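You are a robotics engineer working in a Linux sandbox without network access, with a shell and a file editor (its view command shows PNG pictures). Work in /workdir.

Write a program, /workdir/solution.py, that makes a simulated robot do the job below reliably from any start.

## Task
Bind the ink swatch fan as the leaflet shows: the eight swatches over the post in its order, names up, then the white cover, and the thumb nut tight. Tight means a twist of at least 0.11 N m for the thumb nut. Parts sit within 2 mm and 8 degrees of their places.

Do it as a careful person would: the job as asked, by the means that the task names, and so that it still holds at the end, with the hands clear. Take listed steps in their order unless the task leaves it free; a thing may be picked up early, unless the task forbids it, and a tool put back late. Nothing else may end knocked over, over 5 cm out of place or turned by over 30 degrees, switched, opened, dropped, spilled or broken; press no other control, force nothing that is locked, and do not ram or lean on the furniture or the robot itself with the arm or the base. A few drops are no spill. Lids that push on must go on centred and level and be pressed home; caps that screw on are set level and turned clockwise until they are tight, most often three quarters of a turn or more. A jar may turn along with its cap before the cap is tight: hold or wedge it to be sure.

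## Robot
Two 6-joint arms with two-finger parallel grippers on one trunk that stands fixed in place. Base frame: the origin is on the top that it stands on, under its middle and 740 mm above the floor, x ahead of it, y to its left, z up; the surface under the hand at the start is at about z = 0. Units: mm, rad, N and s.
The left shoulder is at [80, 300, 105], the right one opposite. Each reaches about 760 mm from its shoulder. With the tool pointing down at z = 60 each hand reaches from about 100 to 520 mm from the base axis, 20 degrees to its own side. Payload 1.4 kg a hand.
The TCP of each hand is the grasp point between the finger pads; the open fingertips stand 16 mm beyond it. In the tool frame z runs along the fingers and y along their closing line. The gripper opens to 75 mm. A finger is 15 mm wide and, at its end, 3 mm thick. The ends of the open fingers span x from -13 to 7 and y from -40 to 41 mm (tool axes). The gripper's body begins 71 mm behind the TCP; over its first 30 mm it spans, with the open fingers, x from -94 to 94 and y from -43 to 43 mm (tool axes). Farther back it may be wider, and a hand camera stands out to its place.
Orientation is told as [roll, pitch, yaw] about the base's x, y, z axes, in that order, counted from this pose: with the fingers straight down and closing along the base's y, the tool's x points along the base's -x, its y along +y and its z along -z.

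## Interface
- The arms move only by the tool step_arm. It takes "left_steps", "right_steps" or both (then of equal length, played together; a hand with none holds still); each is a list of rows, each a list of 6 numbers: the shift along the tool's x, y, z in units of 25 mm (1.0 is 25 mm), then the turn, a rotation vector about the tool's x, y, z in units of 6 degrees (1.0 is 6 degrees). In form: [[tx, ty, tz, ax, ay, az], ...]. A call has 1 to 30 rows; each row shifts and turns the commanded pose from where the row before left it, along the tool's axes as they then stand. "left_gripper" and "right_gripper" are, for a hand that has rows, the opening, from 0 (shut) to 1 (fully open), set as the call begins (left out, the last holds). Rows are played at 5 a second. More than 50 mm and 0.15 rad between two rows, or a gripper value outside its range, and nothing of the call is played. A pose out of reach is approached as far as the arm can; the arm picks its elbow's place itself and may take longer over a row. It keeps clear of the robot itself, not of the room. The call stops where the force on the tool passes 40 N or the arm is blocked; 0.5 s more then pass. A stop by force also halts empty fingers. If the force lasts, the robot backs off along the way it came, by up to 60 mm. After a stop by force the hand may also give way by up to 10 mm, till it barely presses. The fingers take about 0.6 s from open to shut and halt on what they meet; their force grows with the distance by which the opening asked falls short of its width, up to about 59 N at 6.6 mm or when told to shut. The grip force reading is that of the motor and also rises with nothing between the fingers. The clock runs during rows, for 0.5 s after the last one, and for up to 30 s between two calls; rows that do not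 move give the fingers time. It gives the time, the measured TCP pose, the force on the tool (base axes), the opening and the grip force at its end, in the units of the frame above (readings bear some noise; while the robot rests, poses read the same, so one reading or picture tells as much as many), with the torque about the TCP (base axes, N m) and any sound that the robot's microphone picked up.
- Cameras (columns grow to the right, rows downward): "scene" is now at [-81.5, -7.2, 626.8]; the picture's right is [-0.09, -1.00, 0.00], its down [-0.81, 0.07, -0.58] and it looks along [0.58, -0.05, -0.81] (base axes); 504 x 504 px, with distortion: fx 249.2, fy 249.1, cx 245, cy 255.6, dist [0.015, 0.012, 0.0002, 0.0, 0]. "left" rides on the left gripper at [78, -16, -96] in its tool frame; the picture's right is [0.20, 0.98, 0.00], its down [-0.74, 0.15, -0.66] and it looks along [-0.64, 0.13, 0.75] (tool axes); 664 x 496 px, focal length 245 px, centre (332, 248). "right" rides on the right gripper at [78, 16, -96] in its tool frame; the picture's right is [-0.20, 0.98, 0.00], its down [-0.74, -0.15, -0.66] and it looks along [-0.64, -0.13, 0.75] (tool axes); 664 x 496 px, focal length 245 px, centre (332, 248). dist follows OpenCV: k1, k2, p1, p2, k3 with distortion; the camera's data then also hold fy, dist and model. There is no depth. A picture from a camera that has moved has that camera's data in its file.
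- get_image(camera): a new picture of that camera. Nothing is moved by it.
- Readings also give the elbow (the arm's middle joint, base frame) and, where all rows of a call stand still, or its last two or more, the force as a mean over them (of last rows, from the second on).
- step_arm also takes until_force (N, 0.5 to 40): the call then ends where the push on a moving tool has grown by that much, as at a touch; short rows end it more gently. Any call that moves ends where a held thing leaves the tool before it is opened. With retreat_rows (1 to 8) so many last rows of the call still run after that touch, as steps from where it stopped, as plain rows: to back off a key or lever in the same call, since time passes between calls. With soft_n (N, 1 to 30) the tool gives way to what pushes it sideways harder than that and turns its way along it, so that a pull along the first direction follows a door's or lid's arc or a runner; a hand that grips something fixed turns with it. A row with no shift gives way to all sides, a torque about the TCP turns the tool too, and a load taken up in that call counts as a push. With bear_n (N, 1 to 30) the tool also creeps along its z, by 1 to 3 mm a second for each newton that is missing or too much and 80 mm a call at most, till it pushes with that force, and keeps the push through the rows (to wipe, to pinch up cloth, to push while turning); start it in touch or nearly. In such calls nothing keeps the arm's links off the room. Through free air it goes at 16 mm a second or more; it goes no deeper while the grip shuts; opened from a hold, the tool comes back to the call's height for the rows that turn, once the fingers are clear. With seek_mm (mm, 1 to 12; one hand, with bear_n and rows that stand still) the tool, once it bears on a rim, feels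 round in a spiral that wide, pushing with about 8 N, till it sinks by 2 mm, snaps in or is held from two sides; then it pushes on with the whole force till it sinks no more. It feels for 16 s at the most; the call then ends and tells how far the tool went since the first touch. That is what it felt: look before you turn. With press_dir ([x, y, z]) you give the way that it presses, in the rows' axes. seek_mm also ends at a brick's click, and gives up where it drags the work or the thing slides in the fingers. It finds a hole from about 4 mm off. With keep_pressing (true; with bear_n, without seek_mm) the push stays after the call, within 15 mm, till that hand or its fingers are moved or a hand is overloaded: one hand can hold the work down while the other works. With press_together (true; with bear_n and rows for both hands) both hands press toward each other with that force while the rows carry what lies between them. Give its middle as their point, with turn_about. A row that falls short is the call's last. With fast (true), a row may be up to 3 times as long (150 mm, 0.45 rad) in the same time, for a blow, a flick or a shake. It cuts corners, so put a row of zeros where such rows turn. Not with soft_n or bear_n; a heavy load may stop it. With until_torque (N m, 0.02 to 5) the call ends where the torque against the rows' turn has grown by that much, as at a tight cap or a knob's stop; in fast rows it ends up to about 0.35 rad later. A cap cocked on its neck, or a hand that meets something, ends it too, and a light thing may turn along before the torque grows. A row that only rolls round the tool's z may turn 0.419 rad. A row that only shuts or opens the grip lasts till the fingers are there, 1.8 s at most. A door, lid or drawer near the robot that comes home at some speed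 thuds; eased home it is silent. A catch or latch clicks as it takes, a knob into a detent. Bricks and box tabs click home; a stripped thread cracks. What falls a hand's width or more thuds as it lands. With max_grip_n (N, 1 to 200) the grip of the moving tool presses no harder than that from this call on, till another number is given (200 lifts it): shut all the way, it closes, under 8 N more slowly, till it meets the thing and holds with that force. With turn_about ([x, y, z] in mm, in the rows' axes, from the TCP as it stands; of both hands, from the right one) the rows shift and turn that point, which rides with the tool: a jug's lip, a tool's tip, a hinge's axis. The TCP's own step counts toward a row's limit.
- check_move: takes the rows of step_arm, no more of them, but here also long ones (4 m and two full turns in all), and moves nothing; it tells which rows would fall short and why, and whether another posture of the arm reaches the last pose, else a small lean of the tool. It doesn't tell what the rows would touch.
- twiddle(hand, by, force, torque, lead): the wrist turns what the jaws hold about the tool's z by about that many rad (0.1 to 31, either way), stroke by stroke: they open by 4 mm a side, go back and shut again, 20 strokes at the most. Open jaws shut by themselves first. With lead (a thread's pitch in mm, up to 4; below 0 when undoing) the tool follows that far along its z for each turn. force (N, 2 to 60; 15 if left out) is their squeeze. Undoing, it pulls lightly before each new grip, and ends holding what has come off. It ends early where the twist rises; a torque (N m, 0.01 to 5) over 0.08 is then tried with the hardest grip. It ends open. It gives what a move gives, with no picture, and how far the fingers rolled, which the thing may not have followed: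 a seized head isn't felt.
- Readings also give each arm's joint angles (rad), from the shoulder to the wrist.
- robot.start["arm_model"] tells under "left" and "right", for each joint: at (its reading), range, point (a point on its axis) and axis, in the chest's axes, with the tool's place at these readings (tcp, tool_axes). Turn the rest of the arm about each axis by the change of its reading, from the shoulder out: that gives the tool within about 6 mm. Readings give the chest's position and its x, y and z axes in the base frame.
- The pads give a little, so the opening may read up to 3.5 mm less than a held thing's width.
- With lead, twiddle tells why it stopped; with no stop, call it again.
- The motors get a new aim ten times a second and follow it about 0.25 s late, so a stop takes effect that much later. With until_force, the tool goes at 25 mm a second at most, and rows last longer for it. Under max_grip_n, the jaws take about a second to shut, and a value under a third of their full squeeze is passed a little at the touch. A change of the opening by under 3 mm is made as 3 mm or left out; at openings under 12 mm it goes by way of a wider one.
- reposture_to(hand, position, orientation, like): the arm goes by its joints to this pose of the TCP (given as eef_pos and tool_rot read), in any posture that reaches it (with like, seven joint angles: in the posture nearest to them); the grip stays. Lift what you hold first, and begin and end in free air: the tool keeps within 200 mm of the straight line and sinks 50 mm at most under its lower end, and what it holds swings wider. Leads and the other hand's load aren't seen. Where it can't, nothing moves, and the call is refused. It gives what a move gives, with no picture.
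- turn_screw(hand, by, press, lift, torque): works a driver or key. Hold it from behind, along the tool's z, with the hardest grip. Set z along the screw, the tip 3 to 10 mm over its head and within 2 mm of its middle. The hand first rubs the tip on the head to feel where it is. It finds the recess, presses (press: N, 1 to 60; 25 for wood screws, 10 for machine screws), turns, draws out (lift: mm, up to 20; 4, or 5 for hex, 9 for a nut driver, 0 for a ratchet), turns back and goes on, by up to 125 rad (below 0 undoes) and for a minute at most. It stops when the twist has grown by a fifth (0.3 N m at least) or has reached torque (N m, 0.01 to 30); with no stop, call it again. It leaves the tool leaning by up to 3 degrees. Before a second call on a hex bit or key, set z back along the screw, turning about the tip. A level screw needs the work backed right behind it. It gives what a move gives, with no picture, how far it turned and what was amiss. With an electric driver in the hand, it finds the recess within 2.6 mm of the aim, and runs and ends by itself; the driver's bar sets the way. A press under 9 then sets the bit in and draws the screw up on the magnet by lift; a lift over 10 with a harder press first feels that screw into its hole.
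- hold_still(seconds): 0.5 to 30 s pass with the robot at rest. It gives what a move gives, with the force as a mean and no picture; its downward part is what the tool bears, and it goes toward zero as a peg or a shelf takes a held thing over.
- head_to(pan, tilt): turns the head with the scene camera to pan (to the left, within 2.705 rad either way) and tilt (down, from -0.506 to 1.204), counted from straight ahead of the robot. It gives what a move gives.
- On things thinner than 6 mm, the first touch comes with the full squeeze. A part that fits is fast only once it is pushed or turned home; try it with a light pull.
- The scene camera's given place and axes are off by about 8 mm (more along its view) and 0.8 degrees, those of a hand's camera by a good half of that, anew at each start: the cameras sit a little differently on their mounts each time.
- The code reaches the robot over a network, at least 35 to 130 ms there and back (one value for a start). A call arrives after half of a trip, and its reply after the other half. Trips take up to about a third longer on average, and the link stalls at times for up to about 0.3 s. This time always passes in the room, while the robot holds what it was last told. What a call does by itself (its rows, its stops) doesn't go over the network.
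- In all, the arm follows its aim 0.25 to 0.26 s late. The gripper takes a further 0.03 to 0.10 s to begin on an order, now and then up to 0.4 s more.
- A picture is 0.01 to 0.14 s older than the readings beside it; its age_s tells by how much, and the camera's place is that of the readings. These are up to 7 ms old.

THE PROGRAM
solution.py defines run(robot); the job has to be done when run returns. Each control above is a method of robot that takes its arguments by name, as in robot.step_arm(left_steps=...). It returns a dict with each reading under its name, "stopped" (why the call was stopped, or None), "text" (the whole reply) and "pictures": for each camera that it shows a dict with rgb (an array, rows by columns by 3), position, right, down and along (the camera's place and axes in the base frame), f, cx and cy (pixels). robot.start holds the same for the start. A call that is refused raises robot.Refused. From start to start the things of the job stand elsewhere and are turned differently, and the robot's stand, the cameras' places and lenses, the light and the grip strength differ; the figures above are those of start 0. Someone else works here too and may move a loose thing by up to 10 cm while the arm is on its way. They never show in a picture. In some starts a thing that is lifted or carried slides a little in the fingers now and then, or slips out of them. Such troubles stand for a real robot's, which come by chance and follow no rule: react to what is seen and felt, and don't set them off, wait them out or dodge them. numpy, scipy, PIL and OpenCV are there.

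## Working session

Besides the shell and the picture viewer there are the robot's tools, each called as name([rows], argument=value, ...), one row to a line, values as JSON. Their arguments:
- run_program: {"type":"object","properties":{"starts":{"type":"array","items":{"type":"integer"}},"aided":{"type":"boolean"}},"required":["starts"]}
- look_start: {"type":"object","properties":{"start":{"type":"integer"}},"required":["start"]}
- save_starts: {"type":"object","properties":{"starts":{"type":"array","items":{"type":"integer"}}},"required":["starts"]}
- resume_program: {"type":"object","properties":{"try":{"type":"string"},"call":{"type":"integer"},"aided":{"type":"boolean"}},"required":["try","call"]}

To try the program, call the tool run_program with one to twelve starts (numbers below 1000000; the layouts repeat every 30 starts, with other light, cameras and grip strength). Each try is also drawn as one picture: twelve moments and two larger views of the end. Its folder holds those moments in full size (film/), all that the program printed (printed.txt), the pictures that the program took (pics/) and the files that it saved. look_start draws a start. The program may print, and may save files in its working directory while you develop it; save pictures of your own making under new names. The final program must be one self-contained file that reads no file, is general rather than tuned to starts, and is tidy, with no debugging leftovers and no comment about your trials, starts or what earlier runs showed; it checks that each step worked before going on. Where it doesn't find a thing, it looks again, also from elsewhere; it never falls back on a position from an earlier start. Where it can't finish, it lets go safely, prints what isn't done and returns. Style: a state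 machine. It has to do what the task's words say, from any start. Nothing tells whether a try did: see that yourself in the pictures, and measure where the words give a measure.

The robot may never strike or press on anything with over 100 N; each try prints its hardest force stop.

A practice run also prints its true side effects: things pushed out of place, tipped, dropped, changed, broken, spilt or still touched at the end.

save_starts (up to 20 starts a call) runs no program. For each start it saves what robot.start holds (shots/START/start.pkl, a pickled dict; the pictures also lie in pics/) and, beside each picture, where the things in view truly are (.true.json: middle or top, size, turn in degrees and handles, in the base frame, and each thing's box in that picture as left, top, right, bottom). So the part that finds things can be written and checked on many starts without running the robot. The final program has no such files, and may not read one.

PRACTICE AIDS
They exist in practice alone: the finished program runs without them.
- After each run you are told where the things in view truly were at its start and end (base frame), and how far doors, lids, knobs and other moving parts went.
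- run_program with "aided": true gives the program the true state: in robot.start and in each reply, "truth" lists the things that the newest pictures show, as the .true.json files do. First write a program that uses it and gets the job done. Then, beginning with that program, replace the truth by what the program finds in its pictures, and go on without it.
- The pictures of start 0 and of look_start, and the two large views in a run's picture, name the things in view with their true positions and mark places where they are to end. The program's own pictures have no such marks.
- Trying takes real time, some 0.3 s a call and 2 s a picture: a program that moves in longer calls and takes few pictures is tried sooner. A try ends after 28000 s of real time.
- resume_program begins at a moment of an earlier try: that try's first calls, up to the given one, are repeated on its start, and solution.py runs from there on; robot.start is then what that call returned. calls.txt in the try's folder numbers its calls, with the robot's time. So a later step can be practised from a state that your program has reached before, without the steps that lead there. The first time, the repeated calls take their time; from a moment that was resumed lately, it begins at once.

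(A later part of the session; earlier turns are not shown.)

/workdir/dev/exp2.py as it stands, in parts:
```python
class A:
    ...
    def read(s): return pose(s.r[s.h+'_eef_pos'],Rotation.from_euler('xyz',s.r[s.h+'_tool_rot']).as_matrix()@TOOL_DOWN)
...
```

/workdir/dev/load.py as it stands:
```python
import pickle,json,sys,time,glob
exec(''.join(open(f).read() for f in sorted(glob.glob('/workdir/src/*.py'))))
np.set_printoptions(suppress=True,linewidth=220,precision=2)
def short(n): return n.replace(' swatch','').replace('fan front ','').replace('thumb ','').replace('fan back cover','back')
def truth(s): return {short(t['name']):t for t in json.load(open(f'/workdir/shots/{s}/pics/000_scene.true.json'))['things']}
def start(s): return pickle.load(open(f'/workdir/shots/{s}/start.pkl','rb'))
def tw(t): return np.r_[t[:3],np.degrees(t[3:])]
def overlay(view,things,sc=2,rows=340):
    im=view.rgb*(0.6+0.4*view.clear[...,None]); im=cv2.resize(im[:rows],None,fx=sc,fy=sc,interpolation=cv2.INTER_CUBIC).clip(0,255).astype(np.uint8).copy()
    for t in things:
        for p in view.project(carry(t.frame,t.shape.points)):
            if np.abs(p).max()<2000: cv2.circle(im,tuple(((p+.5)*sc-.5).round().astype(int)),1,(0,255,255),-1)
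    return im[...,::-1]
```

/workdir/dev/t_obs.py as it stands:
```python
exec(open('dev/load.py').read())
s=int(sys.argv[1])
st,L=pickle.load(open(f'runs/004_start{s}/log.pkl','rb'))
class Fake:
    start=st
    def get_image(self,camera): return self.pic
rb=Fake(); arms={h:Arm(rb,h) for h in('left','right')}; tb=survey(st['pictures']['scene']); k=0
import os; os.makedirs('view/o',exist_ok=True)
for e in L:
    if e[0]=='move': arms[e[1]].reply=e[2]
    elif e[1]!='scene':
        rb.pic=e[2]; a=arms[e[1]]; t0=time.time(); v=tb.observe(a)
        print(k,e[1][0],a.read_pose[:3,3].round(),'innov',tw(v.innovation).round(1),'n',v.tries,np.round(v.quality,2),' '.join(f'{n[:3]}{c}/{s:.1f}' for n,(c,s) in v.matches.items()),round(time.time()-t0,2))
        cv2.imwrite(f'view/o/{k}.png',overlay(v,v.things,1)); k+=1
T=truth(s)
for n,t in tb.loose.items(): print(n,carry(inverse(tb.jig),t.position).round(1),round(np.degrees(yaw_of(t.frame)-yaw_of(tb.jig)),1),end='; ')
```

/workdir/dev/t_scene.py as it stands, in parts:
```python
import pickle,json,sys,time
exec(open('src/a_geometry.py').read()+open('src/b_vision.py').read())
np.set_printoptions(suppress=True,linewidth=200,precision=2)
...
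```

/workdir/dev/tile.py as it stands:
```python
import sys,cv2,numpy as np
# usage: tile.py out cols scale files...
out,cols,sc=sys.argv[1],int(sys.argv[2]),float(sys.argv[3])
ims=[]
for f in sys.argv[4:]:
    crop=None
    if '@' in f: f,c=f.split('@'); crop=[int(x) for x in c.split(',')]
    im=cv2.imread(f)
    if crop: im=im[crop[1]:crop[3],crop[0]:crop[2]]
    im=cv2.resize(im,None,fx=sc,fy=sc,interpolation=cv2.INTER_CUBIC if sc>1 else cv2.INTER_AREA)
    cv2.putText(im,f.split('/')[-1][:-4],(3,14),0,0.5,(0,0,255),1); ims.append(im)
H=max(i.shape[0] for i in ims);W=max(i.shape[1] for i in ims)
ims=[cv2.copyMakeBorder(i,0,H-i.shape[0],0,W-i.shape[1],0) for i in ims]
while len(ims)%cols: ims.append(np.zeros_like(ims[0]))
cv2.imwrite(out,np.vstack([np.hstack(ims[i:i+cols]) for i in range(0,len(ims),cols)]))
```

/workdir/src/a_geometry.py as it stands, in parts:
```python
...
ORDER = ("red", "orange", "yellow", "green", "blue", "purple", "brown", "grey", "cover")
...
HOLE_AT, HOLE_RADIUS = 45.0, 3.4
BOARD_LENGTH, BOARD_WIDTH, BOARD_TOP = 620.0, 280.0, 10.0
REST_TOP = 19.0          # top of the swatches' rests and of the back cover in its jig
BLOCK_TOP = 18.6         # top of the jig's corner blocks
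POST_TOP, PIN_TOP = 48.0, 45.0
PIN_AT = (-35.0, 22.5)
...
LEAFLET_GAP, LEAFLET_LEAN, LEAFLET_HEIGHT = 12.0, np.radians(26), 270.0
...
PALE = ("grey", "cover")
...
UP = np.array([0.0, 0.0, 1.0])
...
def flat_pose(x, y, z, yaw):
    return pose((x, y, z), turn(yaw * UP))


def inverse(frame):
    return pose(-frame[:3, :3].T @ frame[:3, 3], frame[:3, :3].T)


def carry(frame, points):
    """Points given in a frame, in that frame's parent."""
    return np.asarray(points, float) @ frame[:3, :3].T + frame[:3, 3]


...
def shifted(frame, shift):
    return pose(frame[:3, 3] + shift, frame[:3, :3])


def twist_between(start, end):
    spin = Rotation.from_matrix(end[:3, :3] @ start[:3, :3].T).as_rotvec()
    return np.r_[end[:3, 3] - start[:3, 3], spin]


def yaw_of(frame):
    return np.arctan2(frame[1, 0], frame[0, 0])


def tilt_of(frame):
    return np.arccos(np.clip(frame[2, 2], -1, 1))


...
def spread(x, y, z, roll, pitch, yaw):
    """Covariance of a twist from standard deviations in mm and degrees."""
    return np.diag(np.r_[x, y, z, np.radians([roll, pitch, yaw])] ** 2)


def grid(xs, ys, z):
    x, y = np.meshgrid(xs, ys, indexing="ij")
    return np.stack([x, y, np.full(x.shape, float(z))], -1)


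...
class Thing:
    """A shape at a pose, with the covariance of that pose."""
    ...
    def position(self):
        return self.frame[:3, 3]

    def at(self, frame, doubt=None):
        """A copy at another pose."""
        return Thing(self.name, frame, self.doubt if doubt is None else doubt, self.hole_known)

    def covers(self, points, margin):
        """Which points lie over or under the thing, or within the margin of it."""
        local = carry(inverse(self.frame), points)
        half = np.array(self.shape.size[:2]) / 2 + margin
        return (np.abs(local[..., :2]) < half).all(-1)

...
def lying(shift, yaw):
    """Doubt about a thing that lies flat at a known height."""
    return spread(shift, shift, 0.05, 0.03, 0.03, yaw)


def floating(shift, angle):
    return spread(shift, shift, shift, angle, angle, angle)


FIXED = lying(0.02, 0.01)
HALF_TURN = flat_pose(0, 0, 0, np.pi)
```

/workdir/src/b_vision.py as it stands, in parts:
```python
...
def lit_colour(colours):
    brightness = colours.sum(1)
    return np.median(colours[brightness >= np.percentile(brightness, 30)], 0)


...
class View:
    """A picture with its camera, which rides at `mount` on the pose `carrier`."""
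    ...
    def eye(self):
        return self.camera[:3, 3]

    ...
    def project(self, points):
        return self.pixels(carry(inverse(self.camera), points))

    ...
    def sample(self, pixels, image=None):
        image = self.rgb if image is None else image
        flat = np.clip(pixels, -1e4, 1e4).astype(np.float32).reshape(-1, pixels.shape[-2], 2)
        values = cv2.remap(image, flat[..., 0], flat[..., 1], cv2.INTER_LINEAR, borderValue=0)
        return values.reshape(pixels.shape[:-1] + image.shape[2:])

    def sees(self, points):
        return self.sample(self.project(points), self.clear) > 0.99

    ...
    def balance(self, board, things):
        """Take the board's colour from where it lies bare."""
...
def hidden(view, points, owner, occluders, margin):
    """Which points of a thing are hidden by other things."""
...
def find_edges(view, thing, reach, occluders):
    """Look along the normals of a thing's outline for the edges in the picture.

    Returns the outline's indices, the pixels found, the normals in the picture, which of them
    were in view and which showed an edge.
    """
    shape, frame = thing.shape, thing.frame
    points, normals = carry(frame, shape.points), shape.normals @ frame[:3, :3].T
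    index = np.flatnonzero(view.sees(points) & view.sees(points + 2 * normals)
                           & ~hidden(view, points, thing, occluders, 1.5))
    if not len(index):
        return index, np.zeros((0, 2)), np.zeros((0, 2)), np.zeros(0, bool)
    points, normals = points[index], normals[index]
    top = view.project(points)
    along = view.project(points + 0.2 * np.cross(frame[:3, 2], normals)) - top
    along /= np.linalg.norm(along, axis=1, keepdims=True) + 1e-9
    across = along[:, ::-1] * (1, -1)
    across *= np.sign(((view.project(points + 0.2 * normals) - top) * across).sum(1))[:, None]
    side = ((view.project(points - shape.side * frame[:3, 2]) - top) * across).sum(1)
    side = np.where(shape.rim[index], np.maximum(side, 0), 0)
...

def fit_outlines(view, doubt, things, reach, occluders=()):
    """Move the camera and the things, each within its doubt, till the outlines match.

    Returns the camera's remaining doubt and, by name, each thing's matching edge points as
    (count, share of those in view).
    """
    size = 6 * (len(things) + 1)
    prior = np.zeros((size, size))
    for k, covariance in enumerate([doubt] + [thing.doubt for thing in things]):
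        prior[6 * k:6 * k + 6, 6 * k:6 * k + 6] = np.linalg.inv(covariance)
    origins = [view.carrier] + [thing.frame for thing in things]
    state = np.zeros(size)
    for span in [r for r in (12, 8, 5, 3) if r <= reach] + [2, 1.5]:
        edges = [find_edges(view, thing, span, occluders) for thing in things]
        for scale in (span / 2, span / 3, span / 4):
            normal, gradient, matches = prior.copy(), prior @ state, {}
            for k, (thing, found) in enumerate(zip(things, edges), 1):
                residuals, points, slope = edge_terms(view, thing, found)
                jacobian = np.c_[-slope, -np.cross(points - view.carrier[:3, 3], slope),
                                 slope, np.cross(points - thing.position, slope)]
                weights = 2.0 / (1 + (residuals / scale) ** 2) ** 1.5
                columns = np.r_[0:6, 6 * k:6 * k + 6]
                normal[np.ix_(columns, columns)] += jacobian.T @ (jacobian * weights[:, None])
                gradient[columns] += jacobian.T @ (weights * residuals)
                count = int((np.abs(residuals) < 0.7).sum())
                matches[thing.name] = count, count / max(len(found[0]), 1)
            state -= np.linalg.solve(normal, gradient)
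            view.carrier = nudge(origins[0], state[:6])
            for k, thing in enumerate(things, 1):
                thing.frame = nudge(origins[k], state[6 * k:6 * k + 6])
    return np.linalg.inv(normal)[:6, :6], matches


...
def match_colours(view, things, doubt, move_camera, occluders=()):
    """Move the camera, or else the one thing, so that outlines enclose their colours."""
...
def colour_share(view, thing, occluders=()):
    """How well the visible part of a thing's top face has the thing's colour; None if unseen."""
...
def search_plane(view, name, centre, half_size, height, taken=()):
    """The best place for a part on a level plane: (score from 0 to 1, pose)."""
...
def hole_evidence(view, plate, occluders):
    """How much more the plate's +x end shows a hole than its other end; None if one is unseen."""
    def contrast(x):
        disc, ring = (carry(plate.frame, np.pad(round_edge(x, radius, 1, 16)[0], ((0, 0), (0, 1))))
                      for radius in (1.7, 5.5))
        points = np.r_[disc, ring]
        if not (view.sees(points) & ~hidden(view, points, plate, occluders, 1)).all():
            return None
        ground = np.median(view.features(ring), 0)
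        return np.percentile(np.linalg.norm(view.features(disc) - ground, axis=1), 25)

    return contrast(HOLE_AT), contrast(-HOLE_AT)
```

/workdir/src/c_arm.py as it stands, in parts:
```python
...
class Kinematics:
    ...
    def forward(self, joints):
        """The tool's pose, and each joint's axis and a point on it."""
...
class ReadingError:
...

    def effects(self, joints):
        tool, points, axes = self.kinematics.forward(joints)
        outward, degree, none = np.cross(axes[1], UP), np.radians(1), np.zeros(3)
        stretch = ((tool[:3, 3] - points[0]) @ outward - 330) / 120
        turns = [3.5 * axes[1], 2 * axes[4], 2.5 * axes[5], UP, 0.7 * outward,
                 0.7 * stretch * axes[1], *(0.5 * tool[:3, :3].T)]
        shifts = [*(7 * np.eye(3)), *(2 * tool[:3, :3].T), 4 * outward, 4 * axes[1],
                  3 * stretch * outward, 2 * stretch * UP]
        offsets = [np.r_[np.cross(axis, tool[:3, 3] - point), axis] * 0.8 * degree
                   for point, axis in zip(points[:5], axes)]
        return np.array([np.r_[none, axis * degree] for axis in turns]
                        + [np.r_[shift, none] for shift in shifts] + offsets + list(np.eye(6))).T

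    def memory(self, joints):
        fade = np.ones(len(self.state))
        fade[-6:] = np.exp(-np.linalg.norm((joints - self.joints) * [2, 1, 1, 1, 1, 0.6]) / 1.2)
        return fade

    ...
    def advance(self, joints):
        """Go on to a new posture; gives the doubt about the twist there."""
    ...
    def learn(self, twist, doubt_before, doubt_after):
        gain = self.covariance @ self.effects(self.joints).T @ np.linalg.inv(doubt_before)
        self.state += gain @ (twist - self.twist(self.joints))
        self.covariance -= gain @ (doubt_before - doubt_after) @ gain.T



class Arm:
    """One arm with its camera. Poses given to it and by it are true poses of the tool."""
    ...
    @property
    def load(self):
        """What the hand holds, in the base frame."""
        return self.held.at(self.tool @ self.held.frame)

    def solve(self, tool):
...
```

View /workdir/view/t.png

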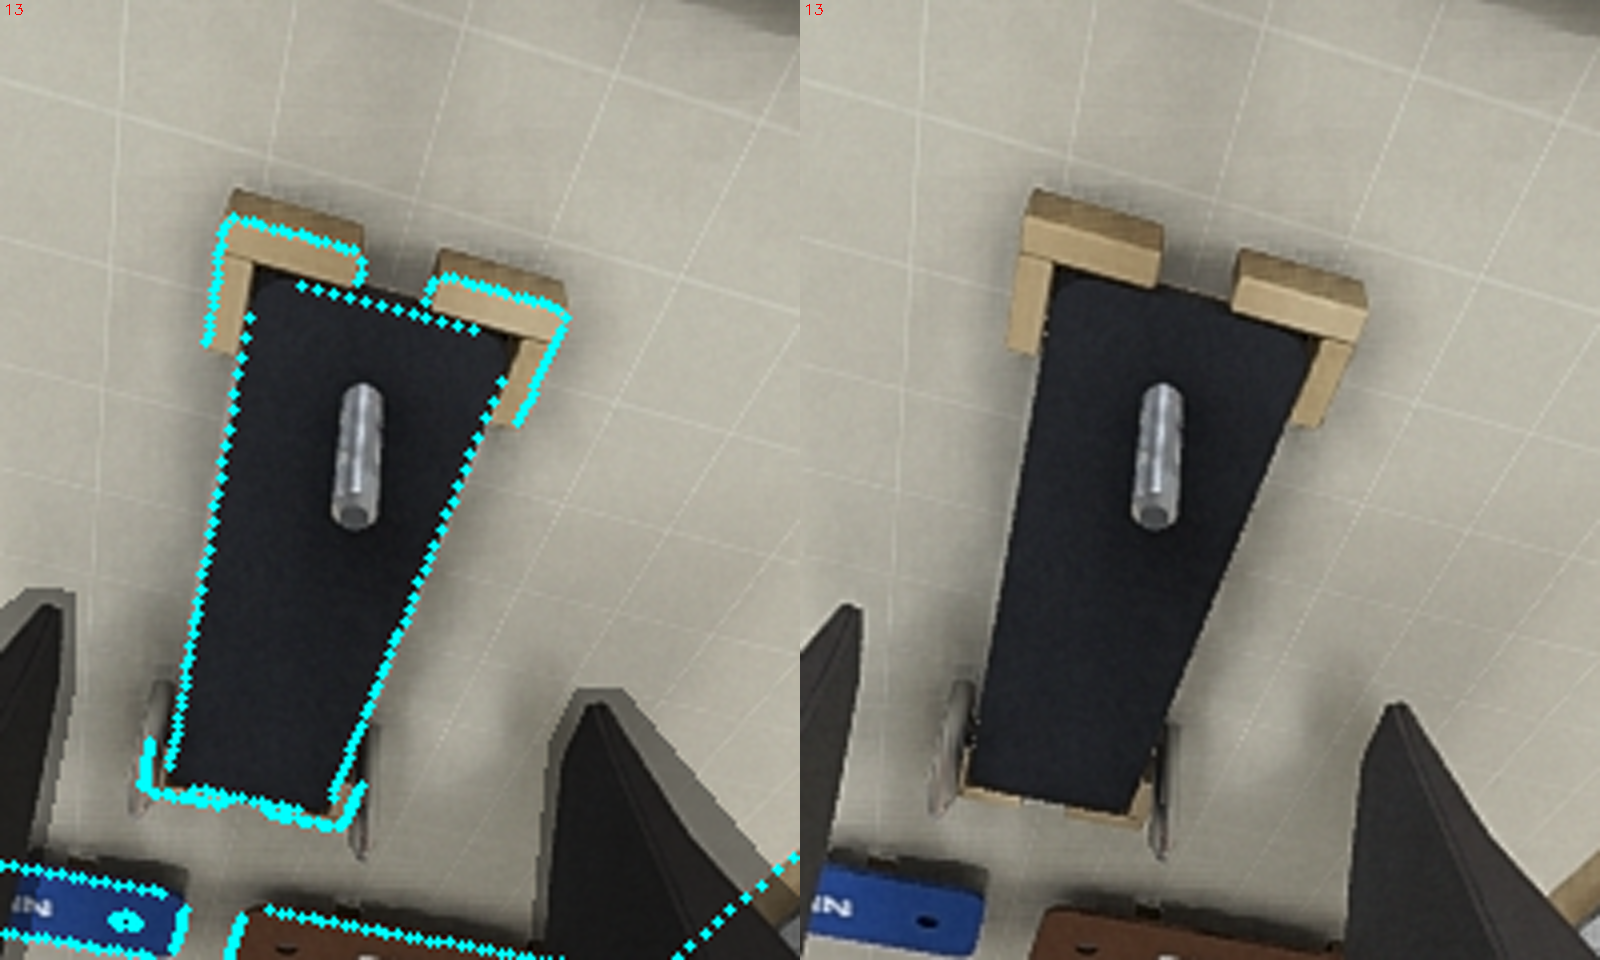

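```bash
cd /workdir; python3 - <<'E'
c=open('src/c_arm.py').read()
i,j=c.index('    def effects(self, joints):'),c.index('    def memory(')
c=c[:i]+'''    def effects(self, joints):
        tool, points, axes = self.kinematics.forward(joints)
        tcp, outward = tool[:3, 3], np.cross(axes[1], UP)
        stretch = ((tcp - points[0]) @ outward - 330) / 120
        hub = points[5] + axes[5] * ((tcp - points[5]) @ axes[5])
        pivots = np.array([hub] * 6 + [tcp] * 3 + list(points[:5]))
        turns = np.radians([3.5 * axes[1], 2 * axes[4], 2.5 * axes[5], UP, 0.7 * outward,
                            0.7 * stretch * axes[1], *(0.5 * tool[:3, :3].T), *(0.8 * axes[:5])])
        shifts = np.array([*(7 * np.eye(3)), *(2 * tool[:3, :3].T), 4 * outward, 4 * axes[1],
                           3 * stretch * outward, 2 * stretch * UP])
        return np.block([[np.cross(turns, tcp - pivots), turns], [shifts, 0 * shifts], [np.eye(6)]]).T

'''+c[j:]
open('src/c_arm.py','w').write(c)
E
for s in 0 18 15; do python3 dev/t_obs.py $s | cut -c1-90 | sed -n '3,7p;34,42p'; done; python3 dev/t_obs.py 18 >/dev/null;  python3 dev/tile.py view/t.png 2 1.4 view/o/{37,38,39,40}.png
```

```text
2 l [319. 105.  81.] innov [-1.7 -0.6  2.   0.1  0.2 -0.4] n 1 [813.     0.85] boa84/1.0 b
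3 l [322. 104.  80.] innov [ 0.2  1.  -0.6 -0.3 -0.2 -0.1] n 1 [524.     0.95] boa80/1.0 b
4 l [300.  37.  82.] innov [-0.5 -0.5 -1.3  0.4  0.1  0.2] n 1 [675.     0.92] boa54/0.9 b
5 l [301.  36.  77.] innov [-2.1 -1.5 -0.9  0.3  0.1  0.3] n 1 [463.     0.89] boa35/0.9 b
6 l [318. -27.  92.] innov [-0.9  0.4  1.8  0.1 -0.1 -0.5] n 1 [621.     0.88] boa109/1.0 
33 r [ 330. -250.  109.] innov [-3.8 -1.5 -0.  -2.5  5.6 -1.7] n 2 [497.     0.92] boa75/1
34 r [ 291. -214.   80.] innov [ 1.5 -3.3 -0.6 -0.3  0.3 -0.2] n 1 [533.     0.93] boa68/0
35 r [ 291. -214.   80.] innov [-0.5 -1.3 -4.9  0.4  0.   0. ] n 1 [622.     0.88] boa92/1
36 r [ 288. -214.   80.] innov [-1.   1.2  3.5 -0.2  0.1  0.2] n 1 [431.     0.96] boa65/1
37 r [ 390. -336.   80.] innov [ 1.3  5.9  0.4  0.4 -0.5  0.1] n 2 [342.     0.94] boa69/1
38 r [ 401. -336.   49.] innov [-0.  -0.5  0.1  0.1  0.  -0.1] n 1 [278.     0.91] boa52/1
39 r [ 382. -336.   53.] innov [ 2.1  2.4 -9.2 -0.1  0.3  0.3] n 2 [280.     0.94] boa53/1
40 r [223. -61. 133.] innov [ 3.8 -2.3 -4.6 -0.3  0.1 -0.6] n 2 [609.     0.79] boa70/0.9 
41 l [222.  47. 127.] innov [-0.7  0.2  1.3 -0.1 -0.   0.2] n 1 [861.     0.81] boa120/0.9
2 l [368. 157.  82.] innov [-0.1  0.7 -0.2  0.2  0.1 -0.4] n 1 [964.     0.89] boa75/1.0 b
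3 l [372. 155.  81.] innov [-1.5  0.8  0.8 -0.2  0.1  0. ] n 1 [570.     0.97] boa79/1.0 r
4 l [350.  86.  82.] innov [ 3.9  0.4 -1.7  0.5 -0.2  0.2] n 1 [741.     0.91] boa44/0.8 b
5 l [352.  85.  77.] innov [ 0.6 -0.2 -0.8 -0.   0.8  0.2] n 1 [520.     0.92] boa30/0.8 b
6 l [370.  24.  92.] innov [ 1.8  1.5  0.2  0.3 -0.2 -0.2] n 1 [689.     0.86] boa90/1.0 b
33 r [ 330. -200.  107.] innov [ 1.5 -6.2  0.6  0.5 -4.9 -2.1] n 2 [648.     0.93] boa82/1
34 r [ 338. -165.   83.] innov [-1.5  0.8 -0.4 -0.1 -0.1  0. ] n 1 [561.     0.92] boa71/1
35 r [ 341. -166.   78.] innov [-3.5 -1.   2.6 -0.   0.6  0.1] n 1 [799.     0.89] boa97/1
36 r [ 339. -164.   80.] innov [ 0.1  0.5 -0.6  0.2 -0.4  0.2] n 1 [432.     0.93] boa71/1
37 r [ 488. -284.   82.] innov [15.7  0.4 10.9  0.6 -2.9  0.1] n 2 [214.     0.85] boa58/1
38 r [ 503. -283.   51.] innov [-15.2  -0.6 -10.4  -0.4   1.6  -0.1] n 2 [189.     0.77] b
39 r [ 479. -286.   38.] innov [-5.8 -2.6  3.9  0.9  1.9  1. ] n 2 [193.     0.77] boa36/0
40 r [221. -61. 131.] innov [-2.3 -6.7  2.5 -0.4  0.3  1.3] n 1 [590.    0.7] boa35/0.6 bl
41 l [218.  44. 126.] innov [ 1.3 -1.5  0.2  0.2  0.   0.1] n 1 [665.     0.81] boa94/0.8 
2 l [318. 256.  81.] innov [-0.1  1.1 -0.9  0.2  0.1 -0. ] n 1 [923.     0.89] boa73/1.0 b
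3 l [318. 254.  80.] innov [ 0.8 -1.6  1.3 -0.4 -0.1 -0.2] n 1 [581.     0.98] boa78/1.0 r
4 l [298. 186.  80.] innov [ 1.4  3.1 -0.3  0.4 -0.1  0.3] n 1 [743.     0.89] boa71/1.0 b
5 l [302. 184.  78.] innov [-0.1  1.1 -0.5  0.6 -0.1  0. ] n 1 [567.     0.95] boa40/1.0 b
6 l [318. 122.  90.] innov [ 0.   1.2 -0.8  0.4  0.2 -0.2] n 1 [611.     0.88] boa62/1.0 b
33 r [ 328. -102.  112.] innov [15.7  2.2  1.3 -0.2 -2.3  2.3] n 2 [492.     0.86] boa64/1
34 r [290. -66.  78.] innov [ 0.7 -1.4 -1.  -0.3 -0.2 -0.2] n 1 [506.     0.91] boa51/0.9 
35 r [291. -67.  78.] innov [-0.2 -1.9 -0.1 -0.2  0.4  0.2] n 1 [689.     0.83] boa96/1.0 
36 r [292. -64.  82.] innov [-0.8  1.3  0.2 -0.1 -0.6  0.2] n 1 [462.     0.92] boa71/1.0 
37 r [ 467. -180.   84.] innov [ 2.5  3.5  1.9  0.4 -0.  -0.1] n 2 [166.     0.75] boa51/1
38 r [ 478. -178.   60.] innov [-0.5  0.5  0.4  0.   0.1  0.1] n 2 [139.     0.68] boa46/1
39 r [ 458. -182.   43.] innov [-3.9 -1.8  0.9  0.1  0.3  0. ] n 1 [137.     0.71] boa30/1
40 r [221. -61. 132.] innov [ 1.6 -2.  -3.9 -0.2 -0.4 -0.2] n 1 [760.     0.74] boa84/0.9 
41 l [219.  39. 130.] innov [ 2.   2.  -1.5  0.5 -0.2  0.2] n 1 [889.     0.89] boa178/0.9
```

View /workdir/view/t.png

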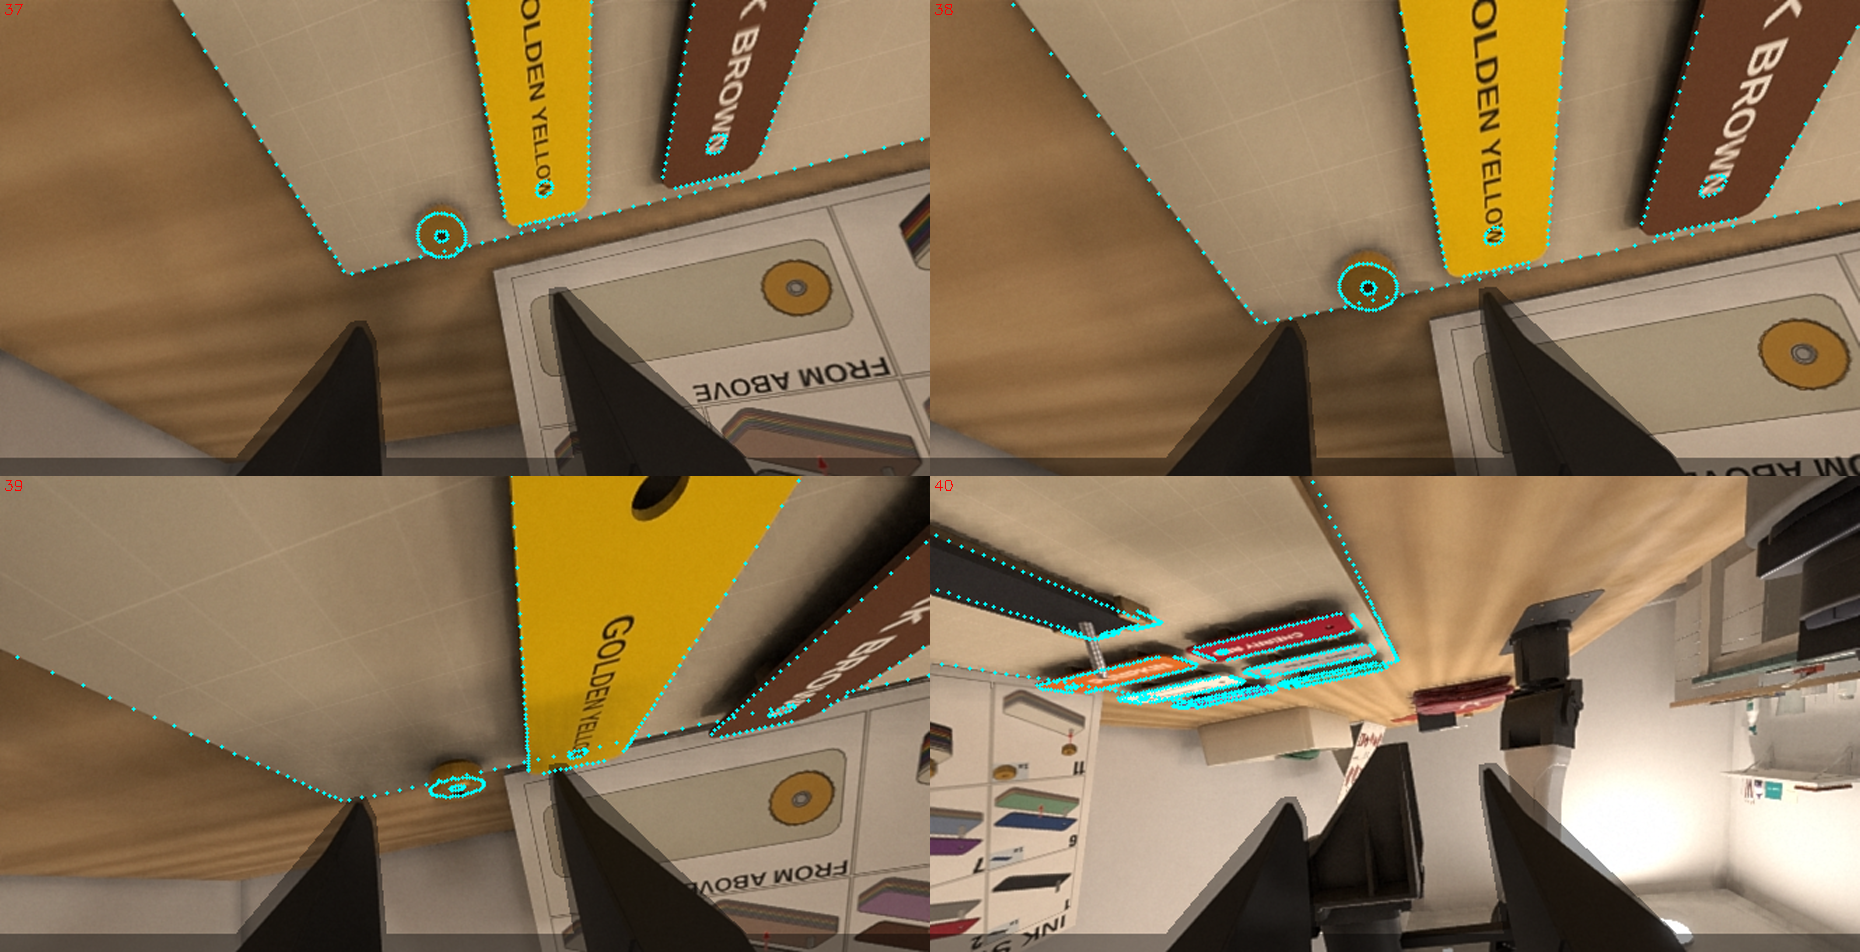

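```bash
cd /workdir; python3 - <<'E'
b=open('src/b_vision.py').read()
b=b.replace('''def fit_outlines(view, doubt, things, reach, occluders=()):
    """Move the camera and the things, each within its doubt, till the outlines match.

    Returns the camera's remaining doubt and, by name, each thing's matching edge points as
    (count, share of those in view).
    """''','''def fit_outlines(view, doubt, things, reach, occluders=(), expected=None):
    """Move the camera and the things, each within its doubt, till the outlines match.

    The camera's doubt is about the carrier pose `expected`, or else about its present one.
    Returns its remaining doubt and, by name, each thing's edge points as (matching, in view).
    """''')
b=b.replace('''    origins = [view.carrier] + [thing.frame for thing in things]
    state = np.zeros(size)
''','''    origins = [view.carrier if expected is None else expected] + [thing.frame for thing in things]
    state = np.r_[twist_between(origins[0], view.carrier), np.zeros(size - 6)]
''')
b=b.replace('''                count = int((np.abs(residuals) < 0.7).sum())
                matches[thing.name] = count, count / max(len(found[0]), 1)
''','''                matches[thing.name] = int((np.abs(residuals) < 0.7).sum()), len(found[0])
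''')
b=b.replace('''                           & ~hidden(view, points, thing, occluders, 1.5))
''','''                           & ~hidden(view, points, thing, occluders, 1.5)
                           & (shape.rim | thing.hole_known))
''')
b=b.replace('''    """How much more the plate's +x end shows a hole than its other end; None if one is unseen."""''','''    """How clearly each end of a plate shows a hole, the +x end first; None for an unseen end."""''')
open('src/b_vision.py','w').write(b)
c=open('src/c_arm.py').read()
i,j=c.index('    def effects(self, joints):'),c.index('    def memory(')
c=c[:i]+'''    def effects(self, joints):
        tool, points, axes = self.kinematics.forward(joints)
        tcp, outward = tool[:3, 3], np.cross(axes[1], UP)
        stretch = ((tcp - points[0]) @ outward - 330) / 120
        usual = np.array([-44 * outward - 239 * UP, -44 * outward - 199 * UP, -44 * outward])
        arms = np.array([*(tcp - points[3:] - usual), *np.zeros((8, 3)), *(tcp - points)])
        turns = np.radians([3.5 * axes[3], 2 * axes[4], 2.5 * axes[5], axes[1], axes[4], UP,
                            0.7 * outward, 0.7 * stretch * axes[1], *(0.5 * tool[:3, :3].T),
                            *(0.8 * axes)])
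        shifts = np.array([*(7 * np.eye(3)), *(2 * tool[:3, :3].T), 4 * outward, 4 * axes[1],
                           3 * stretch * outward, 2 * stretch * UP])
        return np.block([[np.cross(turns, arms), turns], [shifts, 0 * shifts], [np.eye(6)]]).T

'''+c[j:]
open('src/c_arm.py','w').write(c)
E
cat > src/d_table.py <<'E'


# ---------------------------------------------------------------- what is on the table

PARTS = ORDER + ("nut",)
ROUGHLY = spread(6, 6, 6, 2, 2, 4)          # a part that no hand camera has seen where it lies
ABOUT = spread(2, 2, 1, 0.5, 0.5, 1.5)
CLOSELY = spread(0.8, 0.8, 0.2, 0.1, 0.1, 0.6)


def matched(match, count, share):
    return match[0] >= count and match[0] >= share * match[1]


class Table:
    """The board with its jig, the parts that lie loose and those that are bound."""

    def __init__(self, jig):
        self.place_jig(jig)
        self.loose, self.bound, self.rests = {}, [], []

    def place_jig(self, jig):
        self.jig = flat_pose(*jig[:2, 3], REST_TOP, yaw_of(jig))
        self.board = Thing("board", shifted(self.jig, (BOARD_TOP - REST_TOP) * UP), lying(0.3, 0.05))
        self.blocks = Thing("blocks", shifted(self.jig, (BLOCK_TOP - REST_TOP) * UP), FIXED)
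        self.back = Thing("back", self.jig, lying(0.2, 0.1))

    @property
    def top(self):
        """The uppermost plate in the jig."""
        return self.bound[-1] if self.bound else self.back

    def solids(self):
        return [self.back, *self.bound, *self.loose.values()]

    def landmarks(self):
        return [self.board, self.blocks, self.top, *self.loose.values()]

    def heights(self, points, without=None):
        """The height of whatever stands at each point, with some room around it."""
        along, across = np.abs(carry(inverse(self.jig), points)[..., :2]).T
        local = carry(inverse(self.jig), points)[..., :2]
        behind = (points - self.jig[:3, 3]) @ self.jig[:3, 1] * np.sign(self.jig[0, 1]) - BOARD_WIDTH / 2
        layers = [BOARD_TOP * ((along < BOARD_LENGTH / 2 + 2) & (across < BOARD_WIDTH / 2 + 2)),
                  self.top.position[2] * ((along < 68) & (across < 27)),
                  POST_TOP * (np.hypot(local[:, 0] - HOLE_AT, across) < 8),
                  PIN_TOP * (np.hypot(local[:, 0] - PIN_AT[0], across - PIN_AT[1]) < 8),
                  np.clip((behind - LEAFLET_GAP) / np.tan(LEAFLET_LEAN), 0, LEAFLET_HEIGHT)]
        layers += [REST_TOP * rest.covers(points, -6) for rest in self.rests]
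        layers += [thing.position[2] * thing.covers(points, 4)
                   for thing in self.loose.values() if thing.name != without]
        return np.max(layers, 0)

    def settled(self, thing, seen):
        """Take over where a hand camera has seen a loose part; level it if it lies level."""
        floors = np.array([0, BOARD_TOP, REST_TOP]) + thing.shape.size[2]
        floor = floors[np.abs(floors - seen[2, 3]).argmin()]
        if tilt_of(seen) < np.radians(2.5) and abs(floor - seen[2, 3]) < 1.5:
            thing.frame, thing.doubt = flat_pose(*seen[:2, 3], floor, yaw_of(seen)), CLOSELY
        else:
            thing.frame, thing.doubt = seen, ABOUT

    def find(self, view, name, doubt):
        """Search a picture for a part; keeps it if its colour and outline match."""
        others = [thing for thing in self.solids() if thing.name != name]
        score, frame = search_plane(view, name, self.jig[:2, 3], (230, 400), REST_TOP + 2, others)
        thing = Thing(name, frame, doubt, hole_known=name == "nut")
        _, matches = fit_outlines(view, FIXED, [thing], 3, others)
        found = score > 0.35 and matched(matches[name], 20, 0.5)
        if found:
            self.loose[name] = thing.at(thing.frame, ROUGHLY)
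        return found

    def observe(self, arm):
        """Take a hand picture and fit to it the load, the arm's error and the things in view."""
        view = arm.view()
        doubt = arm.error.advance(arm.joints)
        view.carrier = arm.tool
        view.balance(self.board, self.solids() + arm.loads)
        view.seen = set()
        if arm.held:
            self.fit_load(arm, view)
        occluders = self.solids() + arm.loads
        near = [thing for thing in self.landmarks()
                if view.sees(carry(thing.frame, thing.shape.points)).sum() > 10]
        fits = []
        for coarse in (False, True):
            view.carrier, things = arm.tool, [thing.at(thing.frame) for thing in near]
            if coarse:
                match_colours(view, [thing for thing in things if thing.shape.size],
                              doubt + floating(3, 0.7), True, occluders)
            remaining, matches = fit_outlines(view, doubt, things, 8, occluders, arm.tool)
            total = np.sum([(0, 0), *matches.values()], 0)
            fits.append((total, view.carrier, things, remaining, matches))
            if matched(total, 0, 0.7):
                break
        total, view.carrier, things, remaining, matches = max(fits, key=lambda fit: fit[0][0])
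        view.debug = dict(total=total, matches=matches, innovation=twist_between(arm.tool, view.carrier), tries=len(fits), things=things, joints=arm.joints, twist=twist_between(arm.read_pose, view.carrier), remaining=remaining, doubt=doubt, holes={})
        if not matched(total, 50, 0.5):
            return view
        view.seen.add("table")
        arm.error.learn(twist_between(arm.read_pose, view.carrier), doubt, remaining)
        for seen, thing in zip(things, near):
            if thing is self.blocks or not matched(matches[thing.name], 30, 0.6):
                continue
            if thing.name not in self.loose:
                thing.frame = flat_pose(*seen.position[:2], thing.position[2], yaw_of(seen.frame))
            elif (colour_share(view, seen, occluders) or 0) > 0.2:
                self.settled(thing, seen.frame)
                self.find_hole(view, thing, occluders)
            else:
                continue
            view.seen.add(thing.name)
        return view

    @staticmethod
    def find_hole(view, plate, occluders):
        if plate.hole_known or np.linalg.norm(plate.position - view.eye) > 300:
            return
        ahead, behind = hole_evidence(view, plate, occluders)
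        view.debug["holes"][plate.name] = ahead, behind
        if ahead is not None and behind is not None and abs(ahead - behind) > 0.15:
            plate.hole_known = True
            if behind > ahead:
                plate.frame = plate.frame @ HALF_TURN

    @staticmethod
    def fit_load(arm, view):
        for coarse in (False, True):
            load = arm.loads[0].at(arm.loads[0].frame, floating(1.5, 2))
            if coarse:
                match_colours(view, [load], floating(6, 8), False)
            _, matches = fit_outlines(view, FIXED, [load], 8)
            view.load_match = matches[load.name], colour_share(view, load)
            if matched(matches[load.name], 25, 0.6) and (colour_share(view, load) or 0) > 0.2:
                arm.held.frame = inverse(view.carrier) @ load.frame
                view.seen.add("load")
                return


def survey(picture):
    """Map the table from a scene picture; None if the jig isn't in it."""
    view = View(picture)
    ahead = grid(np.arange(260.0, 380.0, 8), np.arange(-100.0, 100.0, 8), BOARD_TOP).reshape(-1, 3)
    view.board_colour = lit_colour(view.sample(view.project(ahead)))
    score, frame = search_plane(view, "back", (320, 0), (180, 260), REST_TOP)
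    if score < 0.3:
        return None
    back = Thing("back", frame, lying(3, 3))
    fit_outlines(view, FIXED, [back], 2)
    table = Table(back.frame)
    view.balance(table.board, [back])
    for name in sorted(PARTS, key=lambda name: name in PALE):
        table.find(view, name, lying(3, 3))
    board = table.board.at(table.board.frame, lying(4, 2))
    parts = [thing.at(thing.frame, lying(5, 3)) for thing in table.loose.values()]
    things = [board, back, *parts]
    fit_outlines(view, spread(0.02, 0.02, 12, 0.6, 0.6, 0.01), things, 5, things)
    table.place_jig(board.frame)
    table.loose = {part.name: part.at(part.frame, ROUGHLY if part.name == "nut" else ABOUT)
                   for part in parts}
    table.rests = [part for part in parts if part.name != "nut"]
    return table
E
python3 - <<'E'
c=open('/workdir/src/c_arm.py').read()
c=c.replace('''    def load(self):
        """What the hand holds, in the base frame."""
        return self.held.at(self.tool @ self.held.frame)
''','''    def loads(self):
        """What the hand holds, in the base frame: one thing or none."""
        return [self.held.at(self.tool @ self.held.frame)] if self.held else []
''')
open('/workdir/src/c_arm.py','w').write(c)
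E
cat >> dev/load.py <<'E'
def line(v):
    d=v.debug; return f"innov {tw(d['innovation']).round(1)} n{d['tries']} {d['total']} "+' '.join(f'{n[:3]}{c}/{s}' for n,(c,s) in d['matches'].items())+' '+' '.join(f"H{n[:3]}{np.array(h,float).round(2)}" for n,h in d['holes'].items())
E
cat > dev/t_obs.py <<'E'
exec(open('dev/load.py').read())
s=int(sys.argv[1])
st,L=pickle.load(open(f'runs/004_start{s}/log.pkl','rb'))
class Fake:
    start=st
    def get_image(self,camera): return self.pic
rb=Fake(); arms={h:Arm(rb,h) for h in('left','right')}; tb=survey(st['pictures']['scene']); k=0
for e in L:
    if e[0]=='move': arms[e[1]].reply=e[2]
    elif e[1]!='scene':
        rb.pic=e[2]; a=arms[e[1]]; v=tb.observe(a)
        if k<7 or k>32: print(k,e[1][0],line(v))
        cv2.imwrite(f'view/o/{k}.png',overlay(v,v.debug['things'],1)); k+=1
for n,t in tb.loose.items(): print(n,carry(inverse(tb.jig),t.position).round(1),round(np.degrees(yaw_of(t.frame)),1),t.hole_known,end='; ')
print()
E
for s in 0 18; do python3 dev/t_obs.py $s; done
```

```text
0 l innov [-3.8  0.   2.2 -3.2 -1.9 -1.7] n2 [487 528] boa77/82 blo59/67 bac45/71 red46/46 ora71/71 gre63/63 pur72/74 gre54/54 Hred[0.56  nan] Hora[nan 0.5] Hgre[0.92  nan] Hpur[0.56 0.01] Hgre[1.12  nan]
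1 l innov [-1.8 -1.5 -0.1  0.1  0.2  0. ] n1 [720 747] boa84/89 blo115/122 bac87/96 red85/85 ora47/48 gre82/83 pur73/76 bro52/52 gre95/96 Hred[ nan 1.38] Hora[0.71  nan] Hgre[ nan 0.99] Hgre[1.45 0.09]
2 l innov [-1.4 -0.5  0.2  0.   0.2 -0.4] n1 [779 885] boa84/88 blo73/104 bac67/96 red71/71 ora84/84 yel72/77 gre39/39 blu32/33 pur97/101 bro59/61 nut38/62 gre63/69 Hred[0.7 nan] Hora[0.96 0.46] Hgre[0.88  nan]
3 l innov [ 0.2  1.1  0.4 -0.1 -0.2 -0.1] n1 [517 537] boa80/80 blo19/20 red42/42 ora104/110 gre75/75 pur95/103 gre102/107 Hred[0.23  nan] Hgre[ nan 1.31]
4 l innov [-0.7 -0.6 -0.9  0.3  0.2  0.3] n1 [658 695] boa59/61 blo83/91 bac69/86 red75/75 ora108/110 gre73/73 pur36/37 bro65/65 gre90/97 Hred[0.76  nan] Hgre[0.88  nan]
5 l innov [-2.2 -2.1 -0.5  0.3  0.2  0.2] n1 [459 507] boa36/39 blo71/106 bac89/96 red96/96 ora110/110 gre57/60 Hred[0.48 1.44]
6 l innov [-0.8  0.3 -0.3  0.  -0.2 -0.5] n1 [588 677] boa109/109 blo68/122 bac84/96 red28/29 ora58/61 yel78/80 blu52/52 bro65/66 nut46/62 
33 r innov [-3.8 -1.5  0.1 -2.5  5.8 -1.7] n2 [466 505] boa78/78 blo80/89 bac69/89 ora9/10 yel96/96 blu67/67 bro59/67 nut8/9 Hyel[0.46 1.3 ] Hblu[0.86  nan] Hbro[ nan 1.08]
34 r innov [ 1.2 -3.4 -0.5 -0.2  0.2 -0.2] n1 [515 550] boa69/78 blo94/103 bac81/96 ora44/45 yel50/50 blu96/96 bro81/82 Hblu[1.01 0.2 ] Hbro[0.71 0.94]
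35 r innov [-1.4 -1.4 -0.4  0.5 -0.1  0. ] n1 [651 722] boa92/92 blo71/74 bac50/57 red49/61 yel110/110 gre42/42 blu110/110 bro63/69 nut34/62 gre30/45 
36 r innov [-1.2  2.   1.1 -0.2  0.2  0.3] n1 [435 461] boa66/66 blo52/60 bac55/62 yel81/81 blu110/110 bro42/43 nut29/39 
37 r innov [ 0.5  6.7  0.4  0.3 -0.5  0. ] n2 [356 379] boa69/69 blo26/28 yel96/96 blu14/14 bro110/110 nut41/62 
38 r innov [-0.2 -0.4  0.1  0.   0.1 -0.1] n1 [295 325] boa57/58 yel95/95 bro110/110 nut33/62 
39 r innov [-0.6  3.6 -1.  -0.2  0.3  0.1] n1 [279 309] boa53/55 yel94/97 bro93/95 nut39/62 
40 r innov [ 3.2 -5.7 -1.7 -0.2 -0.  -0.6] n1 [549 750] boa69/75 blo34/65 bac42/74 red110/110 ora76/110 gre90/96 pur48/110 gre80/110 
41 l innov [-1.2  0.5  0.4 -0.2 -0.   0.2] n1 [ 893 1048] boa120/139 blo102/109 bac41/56 red108/110 ora110/110 yel83/110 gre84/87 blu59/93 bro58/91 nut51/62 gre77/81 Hgre[0.91 1.47]
42 l innov [-0.1  0.2  0.   0.   0.  -0. ] n1 [ 921 1101] boa132/146 blo65/74 bac64/78 red108/110 ora109/110 yel80/110 gre101/110 blu60/93 pur26/27 bro57/110 nut51/62 gre68/71 
43 l innov [-0.1 -0.2 -0.   0.1  0.   0. ] n1 [ 975 1146] boa148/159 blo116/122 bac79/96 red86/87 yel81/110 gre104/110 blu63/93 pur85/87 bro57/110 nut52/62 gre104/110 
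44 r innov [-0.  -1.7 -0.1  0.   0.1  0. ] n1 [607 769] boa69/76 blo44/67 bac54/76 red107/110 ora88/110 gre95/110 pur68/110 gre82/110 
red [124.8  68.7   2. ] 179.5 True; orange [125.  -67.8   2. ] -0.5 True; yellow [-193.4  -66.3    2. ] 179.5 True; green [266.   68.7   2. ] 179.4 True; blue [-125.    68.6    2. ] -0.6 True; purple [266.  -67.7   2. ] -0.8 True; brown [-125.2  -68.2    2. ] 179.4 True; nut [-246.4  -68.7    4. ] 0.0 True; grey [195.6  68.9   2. ] -0.6 True; 
0 l innov [ -4.1 -10.7   1.2  -0.2   0.1   0.5] n2 [689 702] boa77/78 blo76/79 bac75/81 red82/82 ora19/19 gre92/93 pur76/78 gre96/96 cov96/96 Hred[0.57 1.44] Hgre[0.87 1.07] Hpur[1.02 0.01] Hgre[1.68 0.07] Hcov[0.   1.33]
1 l innov [ 0.4 -2.2 -0.2  0.2  0.2  0.1] n1 [728 766] boa85/91 blo106/109 bac78/96 red61/65 gre85/89 pur61/61 bro60/62 gre110/110 cov82/83 
2 l innov [-0.1  0.7 -0.2  0.2  0.1 -0.5] n1 [920 997] boa74/75 blo96/122 bac81/96 red77/77 ora69/69 yel96/96 gre43/45 blu26/26 pur65/65 bro79/79 nut29/62 gre75/75 cov110/110 Hora[0.94  nan]
3 l innov [-1.4  0.8  0.5 -0.2  0.1  0.1] n1 [576 584] boa76/78 red38/38 ora96/96 gre97/97 pur107/110 gre101/104 cov61/61 Hora[1.12 0.95]
4 l innov [ 3.9  0.4 -1.7  0.4 -0.2  0.2] n1 [743 772] boa50/56 blo99/110 bac85/96 red75/75 ora110/110 gre95/95 pur30/30 bro44/45 gre97/97 cov58/58 
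5 l innov [ 0.5 -0.1 -0.8 -0.1  0.7  0.2] n1 [541 567] boa26/37 blo57/64 bac70/77 red104/104 ora102/102 gre73/73 cov109/110 
6 l innov [ 2.1  1.7  0.4  0.4 -0.1 -0.2] n1 [640 739] boa89/89 blo67/120 bac79/96 red48/50 ora108/108 yel96/96 blu37/37 bro81/81 nut35/62 
33 r innov [ 1.5 -6.1  0.4  0.5 -4.8 -2.1] n2 [625 673] boa81/81 blo107/122 bac80/96 ora56/59 yel96/96 blu97/97 bro58/60 nut50/62 Hyel[0.43 1.03] Hbro[0.66 0.64]
34 r innov [-1.4  0.8 -0.4 -0.1 -0.1  0. ] n1 [546 578] boa71/72 blo83/93 bac84/92 ora67/75 yel53/53 blu97/97 bro91/96 Hbro[0.73 0.35]
35 r innov [-3.1 -0.8 -0.  -0.1  0.6  0.2] n1 [812 915] boa99/101 blo65/73 bac43/58 red70/76 ora63/69 yel110/110 gre69/78 blu104/104 bro69/89 nut50/62 gre39/64 cov31/31 
36 r innov [ 0.2  0.1  0.6  0.2 -0.4  0.2] n1 [426 471] boa71/71 blo53/60 bac43/59 yel99/105 blu109/110 bro34/35 nut17/31 
37 r innov [15.7  0.2 11.3  0.5 -2.9  0.1] n2 [210 239] boa58/58 yel58/58 bro53/61 nut41/62 
38 r innov [-15.1  -0.4  -9.8  -0.4   0.9   0. ] n2 [195 234] boa36/53 yel59/59 bro49/60 nut51/62 
39 r innov [-0.7 -1.4 -6.4  0.8  2.4  1. ] n2 [193 248] boa36/37 yel75/86 bro55/63 nut27/62 
40 r innov [-5.1 -4.4  4.4 -0.7  0.   0.8] n1 [634 843] boa40/64 blo28/60 bac18/59 red104/110 ora83/110 gre91/110 pur84/110 gre83/110 cov103/110 
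41 l innov [ 1.1 -1.8  0.2  0.2 -0.   0.2] n1 [694 900] boa98/119 blo77/92 bac27/35 red110/110 ora66/66 yel45/110 gre77/77 blu110/110 bro18/52 nut0/62 gre40/41 cov26/26 
42 l innov [-0.5  0.5 -0.2  0.  -0.1  0. ] n1 [707 941] boa118/138 blo39/60 bac37/52 red79/79 ora67/67 yel43/110 gre101/102 blu109/110 bro63/110 nut0/62 gre51/51 
43 l innov [-0.4 -0.1 -0.   0.  -0.   0. ] n1 [ 801 1058] boa133/154 blo97/122 bac67/96 red49/49 yel43/110 gre109/110 blu110/110 pur39/40 bro59/110 nut0/62 gre95/95 
44 r innov [-3.7  1.9 -1.2  0.1 -0.1 -0.5] n1 [681 840] boa52/63 blo34/60 bac56/57 red100/110 ora84/110 gre93/110 pur81/110 gre75/110 cov106/110 
red [124.1  68.5   2. ] -179.0 True; orange [124.3 -68.1   2. ] 1.1 True; yellow [-195.4  -68.3    2. ] -178.9 True; green [265.9  69.6   2. ] -178.9 True; blue [-125.2   68.2    2. ] 1.2 True; purple [265.8 -67.2   2. ] 1.0 True; brown [-125.6  -69.1    2. ] 1.9 True; nut [-247.3 -126.     1.4] -0.0 True; grey [195.7  69.1   2. ] 1.0 True; cover [194.5 -67.7   3. ] -179.0 True; 
```

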